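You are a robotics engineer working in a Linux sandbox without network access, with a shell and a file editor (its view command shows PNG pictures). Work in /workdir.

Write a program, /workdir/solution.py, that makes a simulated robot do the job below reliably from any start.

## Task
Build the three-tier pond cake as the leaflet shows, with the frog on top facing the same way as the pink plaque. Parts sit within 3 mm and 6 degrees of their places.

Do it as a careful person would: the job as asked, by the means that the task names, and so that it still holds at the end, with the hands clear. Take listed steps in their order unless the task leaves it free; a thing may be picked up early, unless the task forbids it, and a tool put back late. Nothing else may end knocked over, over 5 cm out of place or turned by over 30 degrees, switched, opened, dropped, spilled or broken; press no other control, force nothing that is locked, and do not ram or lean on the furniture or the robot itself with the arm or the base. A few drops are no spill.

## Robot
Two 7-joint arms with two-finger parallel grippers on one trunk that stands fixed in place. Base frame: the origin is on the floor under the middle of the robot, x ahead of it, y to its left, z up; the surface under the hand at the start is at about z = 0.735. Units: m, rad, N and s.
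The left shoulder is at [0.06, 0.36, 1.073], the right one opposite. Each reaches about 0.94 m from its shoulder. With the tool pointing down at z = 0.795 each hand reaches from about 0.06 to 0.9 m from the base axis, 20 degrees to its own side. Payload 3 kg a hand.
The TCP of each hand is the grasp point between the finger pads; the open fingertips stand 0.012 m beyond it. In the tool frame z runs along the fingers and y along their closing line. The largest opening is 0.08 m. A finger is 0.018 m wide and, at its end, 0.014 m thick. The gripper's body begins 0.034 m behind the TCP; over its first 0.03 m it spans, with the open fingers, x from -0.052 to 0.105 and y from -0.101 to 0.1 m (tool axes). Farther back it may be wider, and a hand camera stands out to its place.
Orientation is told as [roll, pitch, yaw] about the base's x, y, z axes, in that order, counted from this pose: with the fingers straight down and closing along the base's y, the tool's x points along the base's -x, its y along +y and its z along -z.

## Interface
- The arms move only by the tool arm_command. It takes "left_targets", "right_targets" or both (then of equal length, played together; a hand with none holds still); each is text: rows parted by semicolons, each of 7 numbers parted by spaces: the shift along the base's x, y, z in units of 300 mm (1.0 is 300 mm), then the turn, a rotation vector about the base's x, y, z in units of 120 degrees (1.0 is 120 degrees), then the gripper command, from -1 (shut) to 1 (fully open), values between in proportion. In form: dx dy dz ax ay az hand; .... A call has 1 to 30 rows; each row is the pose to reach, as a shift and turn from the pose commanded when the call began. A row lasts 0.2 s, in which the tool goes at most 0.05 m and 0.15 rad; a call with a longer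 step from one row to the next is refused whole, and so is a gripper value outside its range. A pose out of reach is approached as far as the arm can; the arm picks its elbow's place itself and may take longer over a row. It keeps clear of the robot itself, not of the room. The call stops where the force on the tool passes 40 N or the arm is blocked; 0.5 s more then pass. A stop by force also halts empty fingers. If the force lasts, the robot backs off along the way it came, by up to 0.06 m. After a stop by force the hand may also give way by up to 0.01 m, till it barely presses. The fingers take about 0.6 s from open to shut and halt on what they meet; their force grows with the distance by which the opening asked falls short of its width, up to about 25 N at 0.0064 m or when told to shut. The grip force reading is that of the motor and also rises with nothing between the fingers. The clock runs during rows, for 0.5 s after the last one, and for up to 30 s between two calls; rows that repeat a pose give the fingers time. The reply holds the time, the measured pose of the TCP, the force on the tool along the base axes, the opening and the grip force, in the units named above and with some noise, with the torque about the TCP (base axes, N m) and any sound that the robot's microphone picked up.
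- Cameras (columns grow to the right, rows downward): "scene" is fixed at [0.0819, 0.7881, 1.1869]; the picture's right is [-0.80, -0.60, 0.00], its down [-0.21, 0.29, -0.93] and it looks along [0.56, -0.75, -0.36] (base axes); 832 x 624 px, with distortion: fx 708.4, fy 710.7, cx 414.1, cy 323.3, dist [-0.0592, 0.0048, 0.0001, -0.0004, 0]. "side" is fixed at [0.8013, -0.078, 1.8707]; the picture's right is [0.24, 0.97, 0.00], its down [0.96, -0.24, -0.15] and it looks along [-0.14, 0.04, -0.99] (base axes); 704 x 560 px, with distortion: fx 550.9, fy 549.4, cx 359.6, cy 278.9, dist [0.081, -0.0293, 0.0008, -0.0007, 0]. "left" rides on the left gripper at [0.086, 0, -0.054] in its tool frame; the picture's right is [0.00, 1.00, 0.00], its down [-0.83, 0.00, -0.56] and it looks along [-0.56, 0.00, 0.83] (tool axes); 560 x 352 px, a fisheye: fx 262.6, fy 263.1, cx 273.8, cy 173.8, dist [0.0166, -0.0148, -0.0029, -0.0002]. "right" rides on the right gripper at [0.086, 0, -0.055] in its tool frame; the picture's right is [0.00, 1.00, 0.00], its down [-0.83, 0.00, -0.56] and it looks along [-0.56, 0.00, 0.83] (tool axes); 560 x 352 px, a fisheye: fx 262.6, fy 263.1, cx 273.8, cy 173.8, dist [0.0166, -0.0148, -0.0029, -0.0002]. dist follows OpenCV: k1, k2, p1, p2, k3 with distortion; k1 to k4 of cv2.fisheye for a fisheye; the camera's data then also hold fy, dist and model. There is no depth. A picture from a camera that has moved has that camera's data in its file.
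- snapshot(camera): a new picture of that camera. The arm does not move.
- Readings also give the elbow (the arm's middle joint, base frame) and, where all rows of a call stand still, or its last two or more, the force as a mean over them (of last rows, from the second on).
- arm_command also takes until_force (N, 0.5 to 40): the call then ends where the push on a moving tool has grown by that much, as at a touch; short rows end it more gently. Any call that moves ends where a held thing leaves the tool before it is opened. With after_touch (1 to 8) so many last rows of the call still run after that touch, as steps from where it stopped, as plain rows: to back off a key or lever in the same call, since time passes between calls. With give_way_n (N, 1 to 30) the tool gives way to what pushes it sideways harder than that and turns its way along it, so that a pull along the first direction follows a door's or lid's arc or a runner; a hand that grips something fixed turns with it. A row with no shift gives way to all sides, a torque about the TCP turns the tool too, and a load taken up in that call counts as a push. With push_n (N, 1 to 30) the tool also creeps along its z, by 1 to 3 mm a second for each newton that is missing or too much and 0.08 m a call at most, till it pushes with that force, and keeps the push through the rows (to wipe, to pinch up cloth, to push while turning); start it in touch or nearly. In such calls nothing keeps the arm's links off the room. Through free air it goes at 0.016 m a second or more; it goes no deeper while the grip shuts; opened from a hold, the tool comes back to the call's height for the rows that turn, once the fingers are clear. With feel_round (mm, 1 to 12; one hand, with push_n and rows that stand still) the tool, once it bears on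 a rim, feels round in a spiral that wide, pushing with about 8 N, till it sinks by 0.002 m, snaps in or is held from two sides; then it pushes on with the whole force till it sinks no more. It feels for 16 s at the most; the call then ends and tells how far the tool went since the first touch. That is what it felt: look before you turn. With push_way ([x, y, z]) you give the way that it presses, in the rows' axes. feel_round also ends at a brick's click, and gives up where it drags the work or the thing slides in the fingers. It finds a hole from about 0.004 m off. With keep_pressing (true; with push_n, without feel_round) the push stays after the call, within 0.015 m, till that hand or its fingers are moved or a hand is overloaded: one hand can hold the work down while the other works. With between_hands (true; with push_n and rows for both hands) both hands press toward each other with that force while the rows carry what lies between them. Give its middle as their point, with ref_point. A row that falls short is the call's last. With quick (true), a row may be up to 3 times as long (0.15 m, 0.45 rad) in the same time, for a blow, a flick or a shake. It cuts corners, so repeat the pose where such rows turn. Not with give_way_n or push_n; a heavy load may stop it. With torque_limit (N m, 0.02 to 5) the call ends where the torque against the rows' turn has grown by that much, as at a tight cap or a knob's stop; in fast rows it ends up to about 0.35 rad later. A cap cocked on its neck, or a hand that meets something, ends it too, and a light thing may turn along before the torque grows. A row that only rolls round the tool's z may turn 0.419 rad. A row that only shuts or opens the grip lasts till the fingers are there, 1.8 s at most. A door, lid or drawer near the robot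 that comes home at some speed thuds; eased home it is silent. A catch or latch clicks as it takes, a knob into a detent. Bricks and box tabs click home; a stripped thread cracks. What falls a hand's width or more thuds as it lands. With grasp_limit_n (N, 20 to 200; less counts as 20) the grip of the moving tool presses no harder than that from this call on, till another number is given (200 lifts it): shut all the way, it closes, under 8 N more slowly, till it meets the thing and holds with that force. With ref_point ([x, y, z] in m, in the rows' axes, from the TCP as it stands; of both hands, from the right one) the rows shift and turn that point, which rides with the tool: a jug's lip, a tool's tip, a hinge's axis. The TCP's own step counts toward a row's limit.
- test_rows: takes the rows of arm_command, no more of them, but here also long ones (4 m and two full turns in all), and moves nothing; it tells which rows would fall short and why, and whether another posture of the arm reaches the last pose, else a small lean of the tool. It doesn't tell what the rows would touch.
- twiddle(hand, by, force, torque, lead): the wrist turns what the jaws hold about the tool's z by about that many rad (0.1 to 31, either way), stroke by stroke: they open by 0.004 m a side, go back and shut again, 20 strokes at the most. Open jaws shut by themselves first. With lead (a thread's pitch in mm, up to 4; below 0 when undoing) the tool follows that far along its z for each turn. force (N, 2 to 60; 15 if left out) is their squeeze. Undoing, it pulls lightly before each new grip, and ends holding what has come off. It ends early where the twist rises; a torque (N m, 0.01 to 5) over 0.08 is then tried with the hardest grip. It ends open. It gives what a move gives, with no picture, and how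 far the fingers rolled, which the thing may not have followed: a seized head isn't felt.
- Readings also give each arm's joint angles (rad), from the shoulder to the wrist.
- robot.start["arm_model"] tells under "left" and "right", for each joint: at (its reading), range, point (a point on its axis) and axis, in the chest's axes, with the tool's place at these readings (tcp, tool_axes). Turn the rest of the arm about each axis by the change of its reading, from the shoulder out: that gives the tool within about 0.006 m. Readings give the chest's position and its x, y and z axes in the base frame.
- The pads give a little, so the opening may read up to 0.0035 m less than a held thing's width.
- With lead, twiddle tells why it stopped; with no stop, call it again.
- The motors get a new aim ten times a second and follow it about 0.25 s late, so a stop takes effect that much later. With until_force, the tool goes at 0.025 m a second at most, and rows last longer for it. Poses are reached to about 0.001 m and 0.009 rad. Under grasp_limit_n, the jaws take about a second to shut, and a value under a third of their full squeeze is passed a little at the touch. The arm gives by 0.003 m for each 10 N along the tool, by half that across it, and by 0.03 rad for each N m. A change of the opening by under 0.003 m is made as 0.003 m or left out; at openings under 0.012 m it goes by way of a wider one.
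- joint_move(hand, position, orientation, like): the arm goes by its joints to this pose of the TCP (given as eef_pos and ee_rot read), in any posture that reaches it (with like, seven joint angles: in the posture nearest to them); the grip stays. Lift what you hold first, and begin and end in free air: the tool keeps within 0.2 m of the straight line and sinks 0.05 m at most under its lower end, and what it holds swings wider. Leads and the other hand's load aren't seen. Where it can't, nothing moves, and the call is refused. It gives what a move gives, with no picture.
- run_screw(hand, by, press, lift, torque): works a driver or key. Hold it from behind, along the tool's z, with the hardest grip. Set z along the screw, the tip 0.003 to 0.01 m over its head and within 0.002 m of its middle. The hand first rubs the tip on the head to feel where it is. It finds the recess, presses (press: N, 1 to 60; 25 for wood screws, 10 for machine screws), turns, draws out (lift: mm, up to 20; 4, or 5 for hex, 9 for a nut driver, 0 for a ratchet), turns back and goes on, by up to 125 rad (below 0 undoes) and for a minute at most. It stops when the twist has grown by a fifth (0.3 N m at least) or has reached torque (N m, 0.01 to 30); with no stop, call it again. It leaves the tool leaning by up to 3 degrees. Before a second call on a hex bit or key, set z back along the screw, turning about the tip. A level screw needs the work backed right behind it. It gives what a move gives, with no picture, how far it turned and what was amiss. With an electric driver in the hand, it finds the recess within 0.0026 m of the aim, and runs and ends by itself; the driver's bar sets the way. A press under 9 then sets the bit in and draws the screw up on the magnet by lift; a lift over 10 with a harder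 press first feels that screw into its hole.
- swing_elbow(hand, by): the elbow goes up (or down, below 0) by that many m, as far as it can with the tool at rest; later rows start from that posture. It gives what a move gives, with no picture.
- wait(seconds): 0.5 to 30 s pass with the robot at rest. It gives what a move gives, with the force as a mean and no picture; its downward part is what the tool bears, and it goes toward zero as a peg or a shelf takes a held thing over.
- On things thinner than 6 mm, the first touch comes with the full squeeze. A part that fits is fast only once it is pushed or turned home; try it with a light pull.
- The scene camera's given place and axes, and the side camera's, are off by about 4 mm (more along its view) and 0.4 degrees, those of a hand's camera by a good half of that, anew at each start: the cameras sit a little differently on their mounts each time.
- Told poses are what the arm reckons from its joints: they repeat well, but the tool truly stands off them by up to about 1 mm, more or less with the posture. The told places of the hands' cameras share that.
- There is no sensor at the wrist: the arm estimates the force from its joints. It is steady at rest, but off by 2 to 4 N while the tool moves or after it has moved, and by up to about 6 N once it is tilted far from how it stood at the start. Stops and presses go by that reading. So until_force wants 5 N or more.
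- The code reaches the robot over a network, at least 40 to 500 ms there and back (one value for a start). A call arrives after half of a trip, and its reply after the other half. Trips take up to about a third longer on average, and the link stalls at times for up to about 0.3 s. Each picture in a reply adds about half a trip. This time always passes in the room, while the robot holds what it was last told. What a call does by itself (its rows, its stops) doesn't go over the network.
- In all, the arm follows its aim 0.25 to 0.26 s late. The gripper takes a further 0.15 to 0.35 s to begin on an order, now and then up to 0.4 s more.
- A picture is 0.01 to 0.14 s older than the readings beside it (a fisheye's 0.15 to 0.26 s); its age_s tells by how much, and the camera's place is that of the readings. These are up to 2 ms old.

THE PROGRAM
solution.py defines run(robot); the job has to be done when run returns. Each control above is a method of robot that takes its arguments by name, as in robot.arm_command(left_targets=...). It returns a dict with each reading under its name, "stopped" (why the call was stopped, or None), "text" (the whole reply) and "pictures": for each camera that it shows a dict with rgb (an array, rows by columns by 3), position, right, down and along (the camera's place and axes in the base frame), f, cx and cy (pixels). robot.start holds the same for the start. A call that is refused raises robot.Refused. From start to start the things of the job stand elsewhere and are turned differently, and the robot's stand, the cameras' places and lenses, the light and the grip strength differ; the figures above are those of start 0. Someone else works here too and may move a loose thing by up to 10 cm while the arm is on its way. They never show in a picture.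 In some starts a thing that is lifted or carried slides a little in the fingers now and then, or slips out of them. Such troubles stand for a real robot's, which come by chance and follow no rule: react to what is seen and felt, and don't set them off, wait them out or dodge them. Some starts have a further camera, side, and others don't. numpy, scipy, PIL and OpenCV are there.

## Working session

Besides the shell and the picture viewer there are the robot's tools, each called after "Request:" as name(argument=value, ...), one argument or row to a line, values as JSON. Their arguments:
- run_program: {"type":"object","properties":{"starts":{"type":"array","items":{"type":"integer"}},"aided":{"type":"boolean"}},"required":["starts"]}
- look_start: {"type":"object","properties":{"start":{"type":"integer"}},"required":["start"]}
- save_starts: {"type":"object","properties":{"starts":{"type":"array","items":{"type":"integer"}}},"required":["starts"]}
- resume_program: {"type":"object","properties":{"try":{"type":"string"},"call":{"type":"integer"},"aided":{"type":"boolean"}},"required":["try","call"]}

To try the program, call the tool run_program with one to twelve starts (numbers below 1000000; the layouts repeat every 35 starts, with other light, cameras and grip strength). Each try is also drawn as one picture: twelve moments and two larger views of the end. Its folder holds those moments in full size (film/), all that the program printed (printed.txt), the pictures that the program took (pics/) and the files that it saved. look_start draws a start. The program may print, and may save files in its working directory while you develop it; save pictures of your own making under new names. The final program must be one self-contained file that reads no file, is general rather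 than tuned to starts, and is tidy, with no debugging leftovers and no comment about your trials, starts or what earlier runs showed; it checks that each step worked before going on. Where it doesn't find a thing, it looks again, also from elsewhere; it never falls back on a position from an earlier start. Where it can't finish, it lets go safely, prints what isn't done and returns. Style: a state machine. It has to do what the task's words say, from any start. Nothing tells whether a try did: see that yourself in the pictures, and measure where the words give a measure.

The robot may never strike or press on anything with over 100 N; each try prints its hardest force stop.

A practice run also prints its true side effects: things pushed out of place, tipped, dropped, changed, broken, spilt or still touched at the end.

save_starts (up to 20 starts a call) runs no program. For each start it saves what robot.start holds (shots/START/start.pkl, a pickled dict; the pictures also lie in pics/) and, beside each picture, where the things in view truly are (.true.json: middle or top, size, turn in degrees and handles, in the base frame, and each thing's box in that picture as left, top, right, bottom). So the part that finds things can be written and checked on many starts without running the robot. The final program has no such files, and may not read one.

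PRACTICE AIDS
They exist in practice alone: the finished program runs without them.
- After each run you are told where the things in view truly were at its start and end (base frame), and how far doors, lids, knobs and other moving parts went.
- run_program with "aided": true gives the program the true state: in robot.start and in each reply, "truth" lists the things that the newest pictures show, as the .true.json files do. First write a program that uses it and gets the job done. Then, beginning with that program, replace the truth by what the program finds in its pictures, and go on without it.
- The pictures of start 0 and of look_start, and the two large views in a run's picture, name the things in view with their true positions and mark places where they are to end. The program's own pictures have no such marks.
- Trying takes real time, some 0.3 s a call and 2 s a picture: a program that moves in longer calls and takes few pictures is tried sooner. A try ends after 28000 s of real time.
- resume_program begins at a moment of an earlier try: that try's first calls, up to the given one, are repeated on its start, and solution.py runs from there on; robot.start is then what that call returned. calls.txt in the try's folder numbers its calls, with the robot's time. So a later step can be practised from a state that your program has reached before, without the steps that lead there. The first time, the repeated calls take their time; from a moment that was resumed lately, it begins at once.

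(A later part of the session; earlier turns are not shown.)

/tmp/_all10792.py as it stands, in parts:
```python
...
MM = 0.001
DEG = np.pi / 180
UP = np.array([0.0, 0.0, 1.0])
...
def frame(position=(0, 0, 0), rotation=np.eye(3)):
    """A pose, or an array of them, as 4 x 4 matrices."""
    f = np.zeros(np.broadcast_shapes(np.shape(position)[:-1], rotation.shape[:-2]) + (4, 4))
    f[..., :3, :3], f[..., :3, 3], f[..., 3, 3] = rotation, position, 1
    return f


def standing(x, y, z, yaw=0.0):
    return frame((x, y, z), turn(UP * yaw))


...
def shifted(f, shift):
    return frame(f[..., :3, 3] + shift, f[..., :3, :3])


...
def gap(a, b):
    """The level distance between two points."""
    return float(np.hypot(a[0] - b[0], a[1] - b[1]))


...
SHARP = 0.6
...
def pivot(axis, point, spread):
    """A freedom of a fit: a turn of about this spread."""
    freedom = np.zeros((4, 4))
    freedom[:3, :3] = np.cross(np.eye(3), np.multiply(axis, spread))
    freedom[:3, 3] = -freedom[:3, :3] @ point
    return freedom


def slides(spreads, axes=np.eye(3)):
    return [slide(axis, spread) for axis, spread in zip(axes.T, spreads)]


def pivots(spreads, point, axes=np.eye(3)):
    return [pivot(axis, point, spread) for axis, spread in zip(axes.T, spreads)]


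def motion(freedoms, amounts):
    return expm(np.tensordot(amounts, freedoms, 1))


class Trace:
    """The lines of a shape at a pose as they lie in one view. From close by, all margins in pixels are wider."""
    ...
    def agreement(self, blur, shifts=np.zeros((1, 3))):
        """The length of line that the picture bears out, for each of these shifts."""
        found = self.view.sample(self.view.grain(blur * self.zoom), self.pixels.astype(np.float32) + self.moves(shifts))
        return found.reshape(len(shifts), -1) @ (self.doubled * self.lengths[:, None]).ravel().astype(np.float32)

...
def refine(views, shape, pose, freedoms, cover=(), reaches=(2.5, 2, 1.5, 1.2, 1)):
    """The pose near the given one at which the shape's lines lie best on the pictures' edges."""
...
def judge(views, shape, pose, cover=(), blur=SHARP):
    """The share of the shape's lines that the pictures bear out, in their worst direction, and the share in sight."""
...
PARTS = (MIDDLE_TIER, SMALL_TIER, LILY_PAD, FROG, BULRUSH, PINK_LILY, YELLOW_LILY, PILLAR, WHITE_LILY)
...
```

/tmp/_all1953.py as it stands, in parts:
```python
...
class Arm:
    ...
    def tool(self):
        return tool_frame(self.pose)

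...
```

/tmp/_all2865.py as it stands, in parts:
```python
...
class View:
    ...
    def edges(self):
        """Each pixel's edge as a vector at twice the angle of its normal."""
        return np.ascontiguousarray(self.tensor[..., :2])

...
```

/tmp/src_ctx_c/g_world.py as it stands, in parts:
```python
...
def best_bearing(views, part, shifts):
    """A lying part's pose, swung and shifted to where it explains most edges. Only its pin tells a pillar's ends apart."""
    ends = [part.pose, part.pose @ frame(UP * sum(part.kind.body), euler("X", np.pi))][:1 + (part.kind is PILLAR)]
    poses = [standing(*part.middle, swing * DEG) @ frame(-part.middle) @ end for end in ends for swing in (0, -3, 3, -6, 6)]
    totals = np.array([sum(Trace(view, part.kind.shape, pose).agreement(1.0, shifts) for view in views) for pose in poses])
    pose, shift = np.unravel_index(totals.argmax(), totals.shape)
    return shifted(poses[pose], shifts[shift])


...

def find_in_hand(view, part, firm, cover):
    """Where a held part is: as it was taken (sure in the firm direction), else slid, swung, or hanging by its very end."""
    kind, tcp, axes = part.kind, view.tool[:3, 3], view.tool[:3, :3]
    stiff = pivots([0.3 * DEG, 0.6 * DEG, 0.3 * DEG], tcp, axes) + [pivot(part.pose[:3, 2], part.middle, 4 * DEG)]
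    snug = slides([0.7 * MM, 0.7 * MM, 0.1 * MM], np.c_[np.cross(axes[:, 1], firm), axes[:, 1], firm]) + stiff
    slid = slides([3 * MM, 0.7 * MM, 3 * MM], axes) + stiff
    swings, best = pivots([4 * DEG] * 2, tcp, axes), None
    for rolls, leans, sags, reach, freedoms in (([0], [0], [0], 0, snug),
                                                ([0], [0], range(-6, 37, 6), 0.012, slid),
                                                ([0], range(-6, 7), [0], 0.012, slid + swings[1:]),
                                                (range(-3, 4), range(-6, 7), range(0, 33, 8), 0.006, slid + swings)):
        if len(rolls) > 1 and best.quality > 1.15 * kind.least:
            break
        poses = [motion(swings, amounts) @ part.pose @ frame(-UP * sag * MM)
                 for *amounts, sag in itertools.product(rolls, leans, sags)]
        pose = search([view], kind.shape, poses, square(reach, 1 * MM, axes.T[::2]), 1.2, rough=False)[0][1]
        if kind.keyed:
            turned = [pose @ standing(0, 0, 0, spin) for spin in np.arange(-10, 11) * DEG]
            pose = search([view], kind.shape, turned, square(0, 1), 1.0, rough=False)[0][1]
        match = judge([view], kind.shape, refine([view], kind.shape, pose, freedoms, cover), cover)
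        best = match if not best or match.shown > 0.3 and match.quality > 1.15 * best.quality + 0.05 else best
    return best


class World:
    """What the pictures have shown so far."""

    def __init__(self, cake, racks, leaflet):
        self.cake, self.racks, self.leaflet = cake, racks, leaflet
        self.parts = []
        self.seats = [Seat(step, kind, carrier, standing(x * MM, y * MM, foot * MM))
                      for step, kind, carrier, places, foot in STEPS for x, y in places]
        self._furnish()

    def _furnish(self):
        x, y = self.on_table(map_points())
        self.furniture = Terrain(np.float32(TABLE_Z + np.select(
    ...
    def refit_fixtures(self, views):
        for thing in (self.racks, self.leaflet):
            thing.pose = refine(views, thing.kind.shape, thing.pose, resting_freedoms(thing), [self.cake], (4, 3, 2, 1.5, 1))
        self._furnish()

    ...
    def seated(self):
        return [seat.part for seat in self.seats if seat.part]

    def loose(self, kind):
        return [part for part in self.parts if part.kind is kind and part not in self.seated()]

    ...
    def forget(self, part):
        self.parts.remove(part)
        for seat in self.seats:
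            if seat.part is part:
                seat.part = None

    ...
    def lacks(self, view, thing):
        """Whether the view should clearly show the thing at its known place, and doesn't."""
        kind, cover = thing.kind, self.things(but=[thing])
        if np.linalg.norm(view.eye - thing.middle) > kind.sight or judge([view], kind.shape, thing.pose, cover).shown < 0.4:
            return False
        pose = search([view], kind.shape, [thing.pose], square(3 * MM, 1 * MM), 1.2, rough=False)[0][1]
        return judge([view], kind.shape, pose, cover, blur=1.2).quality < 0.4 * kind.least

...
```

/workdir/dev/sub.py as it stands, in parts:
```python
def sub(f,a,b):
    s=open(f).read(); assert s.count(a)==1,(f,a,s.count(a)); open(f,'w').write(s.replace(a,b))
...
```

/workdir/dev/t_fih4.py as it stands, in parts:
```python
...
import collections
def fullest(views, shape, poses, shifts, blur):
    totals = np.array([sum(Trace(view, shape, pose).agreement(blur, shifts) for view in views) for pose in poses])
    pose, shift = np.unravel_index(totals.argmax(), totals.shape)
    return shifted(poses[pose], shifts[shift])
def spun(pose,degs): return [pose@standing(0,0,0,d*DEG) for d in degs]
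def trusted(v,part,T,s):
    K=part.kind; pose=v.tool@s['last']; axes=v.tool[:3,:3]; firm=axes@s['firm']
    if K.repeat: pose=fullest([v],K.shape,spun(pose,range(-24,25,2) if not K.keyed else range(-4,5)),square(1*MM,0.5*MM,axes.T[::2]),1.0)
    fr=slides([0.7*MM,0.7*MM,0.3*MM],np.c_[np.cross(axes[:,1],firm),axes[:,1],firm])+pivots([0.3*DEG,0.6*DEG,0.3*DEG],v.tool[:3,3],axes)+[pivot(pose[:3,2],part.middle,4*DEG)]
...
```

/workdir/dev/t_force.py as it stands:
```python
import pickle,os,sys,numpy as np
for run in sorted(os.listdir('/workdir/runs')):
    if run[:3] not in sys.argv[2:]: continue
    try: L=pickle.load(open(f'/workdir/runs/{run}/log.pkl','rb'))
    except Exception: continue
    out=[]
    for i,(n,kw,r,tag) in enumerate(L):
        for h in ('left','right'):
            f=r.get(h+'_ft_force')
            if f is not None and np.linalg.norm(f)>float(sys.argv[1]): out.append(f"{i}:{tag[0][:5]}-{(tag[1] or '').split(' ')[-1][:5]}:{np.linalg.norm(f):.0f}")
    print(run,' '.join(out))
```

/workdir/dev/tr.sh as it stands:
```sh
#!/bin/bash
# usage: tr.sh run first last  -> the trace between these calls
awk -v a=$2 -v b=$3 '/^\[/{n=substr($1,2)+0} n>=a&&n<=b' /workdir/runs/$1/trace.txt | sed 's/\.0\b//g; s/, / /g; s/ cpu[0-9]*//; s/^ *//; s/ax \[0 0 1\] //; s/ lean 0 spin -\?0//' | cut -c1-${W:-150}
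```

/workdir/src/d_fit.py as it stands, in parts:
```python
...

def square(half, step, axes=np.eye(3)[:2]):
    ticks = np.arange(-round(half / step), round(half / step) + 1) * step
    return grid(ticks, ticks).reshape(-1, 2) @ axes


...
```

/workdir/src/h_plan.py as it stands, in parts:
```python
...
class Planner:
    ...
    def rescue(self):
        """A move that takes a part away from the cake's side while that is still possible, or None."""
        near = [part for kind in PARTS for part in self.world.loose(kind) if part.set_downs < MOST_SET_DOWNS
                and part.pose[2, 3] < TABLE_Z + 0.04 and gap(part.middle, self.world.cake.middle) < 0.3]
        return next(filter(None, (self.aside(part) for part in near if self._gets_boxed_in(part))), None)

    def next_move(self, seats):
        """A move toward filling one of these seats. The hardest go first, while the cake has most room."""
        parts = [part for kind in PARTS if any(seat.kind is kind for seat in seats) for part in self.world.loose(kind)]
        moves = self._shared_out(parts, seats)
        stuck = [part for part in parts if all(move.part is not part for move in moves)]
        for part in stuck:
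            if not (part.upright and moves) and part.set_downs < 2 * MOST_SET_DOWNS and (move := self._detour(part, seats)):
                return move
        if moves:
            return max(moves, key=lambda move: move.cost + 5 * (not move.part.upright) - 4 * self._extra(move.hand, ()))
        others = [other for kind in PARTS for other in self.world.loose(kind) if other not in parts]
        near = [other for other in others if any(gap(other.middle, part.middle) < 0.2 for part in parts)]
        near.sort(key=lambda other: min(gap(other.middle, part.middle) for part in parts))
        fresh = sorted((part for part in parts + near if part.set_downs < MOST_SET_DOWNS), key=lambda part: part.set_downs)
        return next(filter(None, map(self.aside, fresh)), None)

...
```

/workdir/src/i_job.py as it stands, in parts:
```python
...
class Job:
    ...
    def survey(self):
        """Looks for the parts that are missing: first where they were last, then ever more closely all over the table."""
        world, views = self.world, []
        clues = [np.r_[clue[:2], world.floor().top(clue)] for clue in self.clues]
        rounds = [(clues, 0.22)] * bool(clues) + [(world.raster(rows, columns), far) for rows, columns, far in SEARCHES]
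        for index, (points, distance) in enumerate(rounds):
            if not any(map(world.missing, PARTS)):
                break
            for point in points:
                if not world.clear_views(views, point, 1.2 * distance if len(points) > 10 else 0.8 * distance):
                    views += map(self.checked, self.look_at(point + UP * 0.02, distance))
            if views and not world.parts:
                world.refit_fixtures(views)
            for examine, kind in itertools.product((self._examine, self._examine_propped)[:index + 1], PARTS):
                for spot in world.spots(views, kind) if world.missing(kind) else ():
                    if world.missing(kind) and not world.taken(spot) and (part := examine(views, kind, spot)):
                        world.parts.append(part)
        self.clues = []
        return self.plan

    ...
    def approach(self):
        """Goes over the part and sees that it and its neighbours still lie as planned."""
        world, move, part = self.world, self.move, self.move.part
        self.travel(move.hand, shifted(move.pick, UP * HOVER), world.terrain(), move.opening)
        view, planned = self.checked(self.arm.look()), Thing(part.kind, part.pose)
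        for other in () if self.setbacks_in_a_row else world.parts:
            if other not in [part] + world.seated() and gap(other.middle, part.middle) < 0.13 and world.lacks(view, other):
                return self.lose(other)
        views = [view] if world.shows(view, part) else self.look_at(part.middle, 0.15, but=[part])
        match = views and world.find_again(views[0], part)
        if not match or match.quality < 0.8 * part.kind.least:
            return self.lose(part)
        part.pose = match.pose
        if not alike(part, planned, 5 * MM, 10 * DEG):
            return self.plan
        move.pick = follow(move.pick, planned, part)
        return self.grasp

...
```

```bash
cd /workdir && export OPENBLAS_NUM_THREADS=1 && PYTHONPATH=dev python - <<'E'
from sub import *
import re
g=open('src/g_world.py').read()
a=g.index('def find_in_hand('); b=g.index('class World:')
new='''def find_in_hand(view, part, firm, cover):
    """Where a held part is: as it was taken (sure in the firm direction), else slid, swung, or hanging by its very end.

    The farther a pose is from the first, the more of the picture it has to explain.
    """
    kind, tcp, axes = part.kind, view.tool[:3, 3], view.tool[:3, :3]

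    def spun(pose, reach):
        turns = np.arange(-10, 11) * (1 if kind.keyed else 2) * DEG if kind.repeat else [0]
        poses = [pose @ standing(0, 0, 0, spin) for spin in turns]
        return fullest([view], kind.shape, poses, square(reach, 1 * MM, axes.T[::2]), 1.0)

    stiff = pivots([0.3 * DEG, 0.6 * DEG, 0.3 * DEG], tcp, axes) + [pivot(part.pose[:3, 2], part.middle, 4 * DEG)]
    snug = slides([0.7 * MM, 0.7 * MM, 0.1 * MM], np.c_[np.cross(axes[:, 1], firm), axes[:, 1], firm]) + stiff
    slid = slides([3 * MM, 0.7 * MM, 3 * MM], axes) + stiff
    swings, taken = pivots([4 * DEG] * 2, tcp, axes), frame(part.pose[:3, 3], spun(part.pose, 8 * MM)[:3, :3])
    best, most = None, -np.inf
    for rolls, leans, sags, reach, freedoms, doubt in (
            ([0], [0], [0], 0, snug, 1),
            ([0], [0], range(-6, 37, 6), 0.012, slid, 1.1),
            ([0], range(-2, 3), [0], 0.012, slid + swings[1:], 1.13),
            ([0], range(-6, 7), [0], 0.012, slid + swings[1:], 1.3),
            (range(-3, 4), range(-6, 7), range(0, 33, 8), 0.006, slid + swings, 1.4)):
        if len(rolls) > 1 and best.quality > 1.15 * kind.least:
            break
        poses = [motion(swings, amounts) @ taken @ frame(-UP * sag * MM)
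                 for *amounts, sag in itertools.product(rolls, leans, sags)]
        pose = fullest([view], kind.shape, poses, square(reach, 1 * MM, axes.T[::2]), 1.2)
        pose = refine([view], kind.shape, spun(pose, 0), freedoms, cover)
        explained = Trace(view, kind.shape, pose, cover).agreement(SHARP)[0] / doubt
        if explained > most:
            best, most = judge([view], kind.shape, pose, cover), explained
    return best


'''
open('src/g_world.py','w').write(g[:a]+new+g[b:])
sub(G,'''    totals = np.array([sum(Trace(view, part.kind.shape, pose).agreement(1.0, shifts) for view in views) for pose in poses])
    pose, shift = np.unravel_index(totals.argmax(), totals.shape)
    return shifted(poses[pose], shifts[shift])
''','''    return fullest(views, part.kind.shape, poses, shifts, 1.0)
''')
sub(D,'''def square(half''','''def fullest(views, shape, poses, shifts, blur):
    """The one of the poses, with its best shift, that explains the greatest length of edges."""
    totals = np.array([sum(Trace(view, shape, pose).agreement(blur, shifts) for view in views) for pose in poses])
    pose, shift = np.unravel_index(totals.argmax(), totals.shape)
    return shifted(poses[pose], shifts[shift])


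def square(half''')
sub(J,'''                world.refit_fixtures(views)
''','''                world.refit_fixtures(views)
            for part in world.loose(*PARTS) if points is clues else ():
                if any(world.lacks(view, part) for view in views):
                    world.forget(part)
''')
sub(G,'''    def loose(self, kind):
        return [part for part in self.parts if part.kind is kind and part not in self.seated()]''','''    def loose(self, *kinds):
        return [part for kind in kinds for part in self.parts if part.kind is kind and part not in self.seated()]''')
sub(H,'''[part for kind in PARTS for part in self.world.loose(kind) if part.set_downs''','''[part for part in self.world.loose(*PARTS) if part.set_downs''')
sub(H,'''[other for kind in PARTS for other in self.world.loose(kind) if other not in parts]''','''[other for other in self.world.loose(*PARTS) if other not in parts]''')
sub(H,'''[part for kind in PARTS if any(seat.kind is kind for seat in seats) for part in self.world.loose(kind)]''','''[part for part in self.world.loose(*PARTS) if any(seat.kind is part.kind for seat in seats)]''')
sub(J,'''        for other in () if self.setbacks_in_a_row else world.parts:
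            if other not in [part] + world.seated() and gap(''','''        for other in () if self.setbacks_in_a_row else world.loose(*PARTS):
            if other is not part and gap(''')
E
grep -n "find_in_hand\|best_bearing" dev/trace.py; cat dev/drops.py; cat dev/t_bias.py; cd dev; python t_bias.py 024; python t_force.py 9 024
```

```text
73:_spy(None, "find_in_hand", lambda r, v, part, firm, cover: r and f"q {r[0].quality:.2f} shown {r[0].shown:.2f} {_d(r[0].pose, part.pose, part.kind)}")


# ---- development only: lets parts go on their way, to practise the recovery
_DROP = np.random.default_rng(int(_tm.time() * 1000) % 100000)
_DROPPED = []
_route = Job._follow_route
DROP_CHANCE = {"pillar": 0.15, "bulrush": 0.3, "pink lily": 0.15, "yellow lily": 0.15, "white lily": 0.2, "middle tier": 0.3, "small tier": 0.6, "lily pad": 0.6, "frog": 0.7}


def _dropping_route(self, hand, goal, terrain, opening):
    arm = self.arms[hand]
    if self.carried and hand == self.move.hand and self.move.seat and self.move.seat.step and self.move.part.kind not in _DROPPED \
            and _DROP.random() < DROP_CHANCE[self.move.part.kind.name]:
        _DROPPED.append(self.move.part.kind)
        self.arm = arm
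        start, angles = Space(hand, terrain).route(arm.tool, goal, arm.opening, apply(self.grip, self.move.part.kind.shape.hull), low=self.move.part.kind.topples)
        arm.go(start)
        path = np.concatenate([np.linspace(a, b, 20) for a, b in zip(angles, angles[1:])])
        run = np.r_[0, np.cumsum(np.linalg.norm(np.diff(links_at(hand, path).tool[:, :3, 3], axis=0), axis=1))]
        share = _DROP.random() ** 1.5 * 0.95
        k = np.searchsorted(run, share * run[-1])
        for leg in range(k // 20 + 1):
            arm.swing(angles[leg], angles[leg + 1] if leg < k // 20 else path[k])
        print(f"DROP {self.move.part.kind.name} share {share:.2f} from {np.round((arm.tool @ self.grip)[:3, 3] * 1000).tolist()}")
        arm.set_jaws(self.move.opening)
        arm.set_jaws(0)
        raise Trouble("dropped for practice")
    return _route(self, hand, goal, terrain, opening)


Job._follow_route = _dropping_route
import re,glob,sys,collections,pickle,numpy as np
from scipy.spatial.transform import Rotation
B=collections.defaultdict(lambda: collections.defaultdict(list))
for f in sorted(glob.glob('/workdir/runs/*/trace.txt')):
    run=f.split('/')[-2]
    if run[:3] not in sys.argv[1:]: continue
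    try: L=pickle.load(open(f.replace('trace.txt','log.pkl'),'rb'))
    except Exception: continue
    kind=None
    for l in open(f):
        m=re.match(r'\[(\d+) t\d+ cpu\d+\] (\w+) ?(.*)',l)
        if m:
            call,state=int(m[1]),m[2]; first=True
            if state=='approach':
                k=re.match(r'(.*?) (left|right) .*ax \[(.*)\] .*tilt (\S+)/(\S+)',m[3]); kind,hand=k[1],k[2]; up=k[3].endswith('1.0'); n=0; tilt=abs(int(k[4]))
            if state=='insert': n+=1
            if state=='release' and n and up and tilt<20: B[kind]['pecks'].append(n>1)
            continue
        m=re.match(r'\s+(confirm|find_in_hand) .*?d \[(.*?)\]',l)
        if m and kind and up and tilt<20 and first and state in('grasp','verify','align'):
            first=False
            i=next(i for i in range(call+1,len(L)) if L[i][0]=='snapshot')
            r=next(L[j][2] for j in range(i,0,-1) if hand+'_ee_rot' in L[j][2])
            yaw=r[hand+'_ee_rot'][2]; d=np.array(eval('['+m[2]+']'))
            if abs(d).max()<4: B[kind][state].append((d[0]*np.cos(yaw)+d[1]*np.sin(yaw),-d[0]*np.sin(yaw)+d[1]*np.cos(yaw)))
for k,v in B.items():
    print(f'{k:12}',*[f"{s} {np.mean(v[s],0).round(2)} sd {np.std(v[s],0).round(2)}" for s in('grasp','align','verify')],'pecks',sum(v['pecks']),'/',len(v['pecks']))
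pillar       grasp [0.49 0.04] sd [0.27 0.19] align [0.56 0.14] sd [0.25 0.14] verify [0.05 0.06] sd [0.23 0.19] pecks 0 / 25
bulrush      grasp [0.12 0.15] sd [0.42 0.24] align [0.07 0.08] sd [0.33 0.06] verify [-0.71 -0.08] sd [0.22 0.18] pecks 0 / 23
yellow lily  grasp [ 0.37 -0.01] sd [0.23 0.2 ] align [0.27 0.09] sd [0.14 0.1 ] verify [-0.33 -0.09] sd [0.56 0.29] pecks 0 / 13
pink lily    grasp [0.26 0.  ] sd [0.51 0.32] align [0.01 0.12] sd [0.66 0.12] verify [-0.24 -0.13] sd [0.32 0.19] pecks 0 / 14
middle tier  grasp [0.2  0.06] sd [0.29 0.17] align [0.34 0.03] sd [0.3  0.08] verify [0.01 0.04] sd [0.12 0.28] pecks 0 / 7
white lily   grasp [ 0.15 -0.  ] sd [0.47 0.17] align [0.19 0.06] sd [0.96 0.13] verify [0.5  0.07] sd [0.37 0.24] pecks 1 / 19
lily pad     grasp [0.19 0.13] sd [0.24 0.27] align [0.38 0.07] sd [0.24 0.08] verify [ 0.11 -0.01] sd [0.2  0.26] pecks 0 / 6
frog         grasp [0.6  0.12] sd [0.36 0.22] align [ 0.33 -0.03] sd [0.64 0.47] verify [0.64 0.08] sd [0.32 0.39] pecks 0 / 5
small tier   grasp [ 0.38 -0.01] sd [0.1  0.12] align [0.51 0.19] sd [0.31 0.14] verify [0.86 0.13] sd [0.23 0.16] pecks 0 / 4
024_start140 
024_start141 
024_start142 
024_start144 
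024_start145 
024_start147 
024_start148 
024_start149 
```

```bash
cd /workdir && for d in runs/01[6-9]* runs/02*; do f=$d/printed.txt; [ -f $f ] || continue; n=$(grep -c "left the tool\|slipped out" $f); l=$(grep -c "is not where it should" $f); r=$(grep -o "pond cake is built\|Not done.\{0,40\}" $f | tail -1); dr=$(grep -c DROP $f); [ "$n$l" != "00" -o "$r" != "pond cake is built" ] && echo "$d slips $n lost $l drops $dr $r"; done; ls runs/01[6-9]* runs/02* -d | wc -l
```

```text
runs/016_start12 slips 0 lost 0 drops 0 
runs/016_start13 slips 0 lost 0 drops 0 
runs/016_start14 slips 0 lost 0 drops 0 
runs/016_start15 slips 0 lost 0 drops 0 
runs/016_start16 slips 0 lost 0 drops 0 
runs/016_start2 slips 0 lost 0 drops 0 
runs/016_start22 slips 0 lost 0 drops 0 
runs/016_start26 slips 0 lost 0 drops 0 
runs/016_start27 slips 0 lost 0 drops 0 
runs/016_start5 slips 0 lost 0 drops 0 
runs/016_start6 slips 0 lost 0 drops 0 
runs/016_start7 slips 0 lost 0 drops 0 Not done: pillar (step 2), pillar (step 2), pill
runs/017_start12 slips 1 lost 1 drops 0 pond cake is built
runs/017_start26 slips 0 lost 7 drops 0 
runs/017_start33 slips 0 lost 4 drops 0 pond cake is built
runs/017_start7 slips 0 lost 1 drops 0 
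runs/018_start1 slips 0 lost 0 drops 0 
runs/018_start10 slips 0 lost 0 drops 0 
runs/018_start4 slips 0 lost 0 drops 0 
runs/018_start6 slips 1 lost 1 drops 0 Not done: pillar (step 2), bulrush (step 3), bul
runs/018_start9 slips 0 lost 0 drops 0 
runs/019_start22 slips 1 lost 1 drops 0 Not done: middle tier (step 5), white lily (step
runs/019_start30 slips 0 lost 0 drops 0 Not done: pillar (step 2), bulrush (step 3), bul
runs/019_start4 slips 0 lost 1 drops 0 pond cake is built
runs/020_start17 slips 0 lost 3 drops 3 Not done: yellow lily (step 4), middle tier (ste
runs/020_start19 slips 0 lost 2 drops 2 Not done: yellow lily (step 4), middle tier (ste
runs/020_start20 slips 2 lost 8 drops 3 pond cake is built
runs/020_start21 slips 0 lost 4 drops 3 pond cake is built
runs/020_start23 slips 0 lost 4 drops 4 pond cake is built
runs/020_start30 slips 3 lost 8 drops 4 pond cake is built
runs/020_start31 slips 1 lost 6 drops 3 Not done: lily pad (step 8), frog (step 9).
runs/020_start32 slips 0 lost 5 drops 4 Not done: white lily (step 6), small tier (step 
runs/021_start53 slips 0 lost 0 drops 0 
runs/021_start57 slips 0 lost 0 drops 0 Not done: pillar (step 2), pillar (step 2), pill
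runs/021_start59 slips 0 lost 1 drops 0 pond cake is built
runs/021_start63 slips 0 lost 1 drops 0 pond cake is built
runs/022_start69 slips 0 lost 1 drops 0 pond cake is built
runs/022_start88 slips 1 lost 2 drops 0 pond cake is built
runs/023_start111 slips 0 lost 1 drops 0 pond cake is built
runs/024_start141 slips 1 lost 1 drops 0 pond cake is built
runs/024_start148 slips 0 lost 1 drops 0 pond cake is built
runs/024_start149 slips 1 lost 2 drops 0 Not done: white lily (step 6), small tier (step 
80
```

```bash
cd /workdir && W=150 dev/tr.sh 024_start148 396 412 | head -12; awk 'length>120{print FILENAME":"FNR":"length}' src/*.py | wc -l; awk 'length>125{print FILENAME":"FNR": "$0}' src/*.py
```

```text
[396 t630] insert 
left -0.2 pecks 0
[398 t635] release 
[400 t639] verify 
refit large cake True d [-0 0.2 0] foot [-0 0.2 0] q 0.67 shown 0.47
confirm yellow lily q 0.62 shown 0.99 d [-0.7 -0.6 0] foot [-0.7 -0.6 0]
[401 t639] plan 
[401 t639] approach pink lily right cost 0 [789.4 -229.1 735] yaw 27 tilt -0/-0 -> [89 0]
confirm pink lily q 0.03 shown 1.00 d [-5.1 4.4 0] foot [-5.1 4.4 0] lean 0 spin -75
identify pink lily at [789 -229 735] from 157 v[405] q 0.00 
The pink lily is not where it should be.
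[405 t644] survey 
55
src/e_parts.py:3: # ---------------------------------------------------------------- the parts (in millimetres, z from the foot, x to the front)
src/f_arm.py:49:     inward, roll, bend, twist = -SIDE[hand] * angles[..., 0], abs(angles[..., 3]), angles[..., 4], SIDE[hand] * angles[..., 5]
src/f_arm.py:50:     return angles, (roots.any(-1) & (stretch > 0.23) & (stretch < 0.714) & (inward < INWARD_LIMIT) & (bend > -0.4) & (bend < 2.8)
src/f_arm.py:136:         if min(path[0, 2], path[-1, 2]) - path[:, 2].min() < 0.03 and abs(path - np.linspace(path[0], path[-1], 15)).max() < 0.12:
src/g_world.py:97:             tipped = [frame(middle, turn(tip)) @ frame(-middle) @ pose for tip in square(2 * step * DEG, step * DEG, pose[:3, :2].T)]
src/g_world.py:118:         pose = search(views, kind.shape, [pose @ standing(0, 0, 0, spin) for spin in turns], shifts, 1.0, not kind.keyed)[0][1]
src/g_world.py:341:         """Moves a seat's carrier to where the view clearly shows it and the upper tiers under it; False if it isn't there."""
src/h_plan.py:82:             cramped = sum(cost * ~self.hand_clear(tools, opening, beside * MM) for beside, cost in ((2, 1.5), (6, 0.4), (12, 0.4)))
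src/h_plan.py:110:         """The same way, climbing to its level on a slope so that a part is no higher than need be; None if that isn't free."""
src/h_plan.py:197:     batches = list(pick_batches(space, part, skews)) or pick_batches(space, part, skews, FINE_TILTS, 3.5 * MM, (0, 5 * MM, -5 * MM))
src/h_plan.py:251:                         total = np.where(allowed, costs[:, None] + place_costs + self._extra(space.hand, allowed.shape), np.inf)
src/h_plan.py:254:                             best[seat] = Move(total[pick, place], space.hand, part, tools[pick], places[place], opening, seat)
src/h_plan.py:311:         moves = sorted(self.direct(part, world.free_holes(part.kind)).values(), key=lambda move: move.cost) if part.lying else ()
src/i_job.py:10: PECKS = ((0, 0), (0, 0), (-2, 0), (2, 0), (-4, 0), (0, 2), (0, -2), (4, 0), (-2.5, 2.5), (-2.5, -2.5), (2.5, 2.5), (2.5, -2.5))
src/i_job.py:120:             leaflet = racks and find_fixture(views, LEAFLET, racks.pose[:3, 3] + (0.19, 0.03, 0), np.arange(-20, 21, 4) * DEG, 0.05)
src/i_job.py:127:         """Looks at the cake from three sides with each hand, which tells how it stands and how the camera sits on the hand."""
src/i_job.py:131:                      for view in self.look_at(cake.pose[:3, 3] + UP * 0.075, 0.175, hands=[hand], yaw=SIDE[hand] * yaw * DEG)]
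src/i_job.py:196:                 views += self.look_at(spot + UP * 0.025, 0.13 if kind.topples else 0.2, yaw=yaw_of(self.arm.tool) + np.pi / 2)
src/i_job.py:279:             if not Space(move.hand, world.terrain(but=[part])).hand_clear(self.over_seat(-part.kind.pin / 2)[None], move.opening)[0]:
src/i_job.py:375:             views += self.look_at(cake.middle + UP * 0.1, 0.3, but=world.seated(), hands=[self.arm.hand], yaw=yaw, tilts=tilts)
src/i_job.py:386:         """Finds another end for the move: once more the same seat, else a hole of the racks, the table or what lies below."""
src/i_job.py:412:         empty = [f"{seat.kind.name} (step {seat.step})" for seat in self.world.seats if not seat.part] if self.world else ["all"]
```

```bash
cd /workdir && awk 'length>120 && length<=125{print FILENAME":"FNR": "$0}' src/*.py | sed 's/^src\///'; cp -r src /tmp/src_ctx_d
```

```text
d_fit.py:64:         strength = np.sqrt(np.maximum(dot(self.view.sample(self.view.tensor, across)[..., :2], self.doubled[:, None]), 0))
e_parts.py:6:     return [mark for at in places for mark in (disc(outer, height, at, weights[0]), disc(inner, height - 1, at, weights[1]))]
e_parts.py:16:               for count, first, radius, height, rise in ((10, 0, 11, 3.5, 31), (8, 0, 8, 5.8, 54), (6, 17, 4.4, 7.4, 72))
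e_parts.py:20:                   drum(base, 18.4, 25.6, weight=0.7), solid("egg", (0, 0, 32), np.array([3.2, 3.2, 2.3]) * scale)] + petals)
e_parts.py:93:     [drum(24.2, 0, 2.3, weight=0), disc(23.7, 0, weight=0.5), disc(26.4, 15.3, weight=0.7), disc(24.2, 15.4, weight=0.7),
f_arm.py:149:         self._read(self.robot.joint_move(hand=self.hand, position=tool[:3, 3].tolist(), orientation=orientation.tolist(),
g_world.py:123:     """A lying part's pose, swung and shifted to where it explains most edges. Only its pin tells a pillar's ends apart."""
g_world.py:125:     poses = [standing(*part.middle, swing * DEG) @ frame(-part.middle) @ end for end in ends for swing in (0, -3, 3, -6, 6)]
g_world.py:225:             thing.pose = refine(views, thing.kind.shape, thing.pose, resting_freedoms(thing), [self.cake], (4, 3, 2, 1.5, 1))
g_world.py:233:         return (x > TABLE_X[0] + margin) & (x < TABLE_X[1] - margin) & (y > TABLE_Y[0] + margin) & (y < TABLE_Y[1] - margin)
g_world.py:313:         if np.linalg.norm(view.eye - thing.middle) > kind.sight or judge([view], kind.shape, thing.pose, cover).shown < 0.4:
g_world.py:324:         return judge([view], kind.shape, refine([view], kind.shape, pose, resting_freedoms(Thing(kind, pose)), cover), cover)
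g_world.py:342:         stack = [part for part in self.seated() if part.kind in TOPS and part.pose[2, 3] <= carrier.pose[2, 3]] or [carrier]
g_world.py:421:         places = PILLAR_RACK_HOLES if kind is PILLAR else RACK_HOLES if kind.body[0] >= kind.pin and kind.topples else ()
g_world.py:425:         """The best match for a part of this kind near a spot: in a hole, on a level surface or, if asked for, propped."""
h_plan.py:27:     return np.stack([links.flange, links.wrist, links.wrist + 0.07 * outward, links.wrist + 0.06 * outward - 0.12 * along,
h_plan.py:33:     return np.concatenate([arm_balls(hand, links), apply(links.tool, grid([0.02], [-0.07, 0.07], [-0.06])[0, :, 0])], -2)
h_plan.py:64:                                                 (self.terrain, CUFF, 14 * MM, 8 * MM), (self.terrain, PALM, 6 * MM, 3 * MM)):
h_plan.py:96:         """The tool frame to which the arm rises from the start, and its angles along a way from there to over the goal."""
h_plan.py:103:                 reached[0] = level <= start[2, 3] or np.allclose(links_at(self.hand, angles[0]).tool, ends[0], atol=0.004)
h_plan.py:185:             points = point + UP * np.maximum(lowest - point[2], 0)[:, None, None, None] + offset * heading(bearings + skew)
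h_plan.py:270:         tilts = wrap(upright + np.array([0, 90, -90, 77, -77, 103, -103, 180]) * DEG) if abs(grip[1, 2]) < 0.9 else TILTS[:3]
h_plan.py:295:                      for _, place, _ in self.set_downs(space, part.kind, np.linalg.inv(hold), move.opening, spots)), None)
h_plan.py:312:         return next((move for move in moves if self.direct(Thing(part.kind, world.seat_pose(move.seat)), seats, part)), None)
h_plan.py:373:             if not (part.upright and moves) and part.set_downs < 2 * MOST_SET_DOWNS and (move := self._detour(part, seats)):
h_plan.py:380:         fresh = sorted((part for part in parts + near if part.set_downs < MOST_SET_DOWNS), key=lambda part: part.set_downs)
h_plan.py:393:                      + 3 * self._extra(hand, len(tools)) + np.where(hidden, np.inf, 0) + 4 * max(-SIDE[hand] * point[1], 0))
i_job.py:12: TIER_PECKS = ((0, 0, 0), *((*at, spin) for at in PECKS[1:4] + PECKS[5:7] for spin in (0, -2.5, 2.5)), (0, 0, -5), (0, 0, 5))
i_job.py:26:         self.grip = self.firm = None     # a held part's pose in the tool's frame, and the direction in which that is sure
i_job.py:141:         """Looks for the parts that are missing: first where they were last, then ever more closely all over the table."""
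i_job.py:185:         """The part that leans on something at a spot, or None. It takes views from several sides to tell how it leans."""
i_job.py:256:         """Takes the part over its place: higher than all that sits on the cake, with the camera looking down on the seat."""
i_job.py:373:         views, tilts = [], [tilt_of(self.arm.tool)] if any(not part.kind.topples for part in self.carried) else VIEW_TILTS
```

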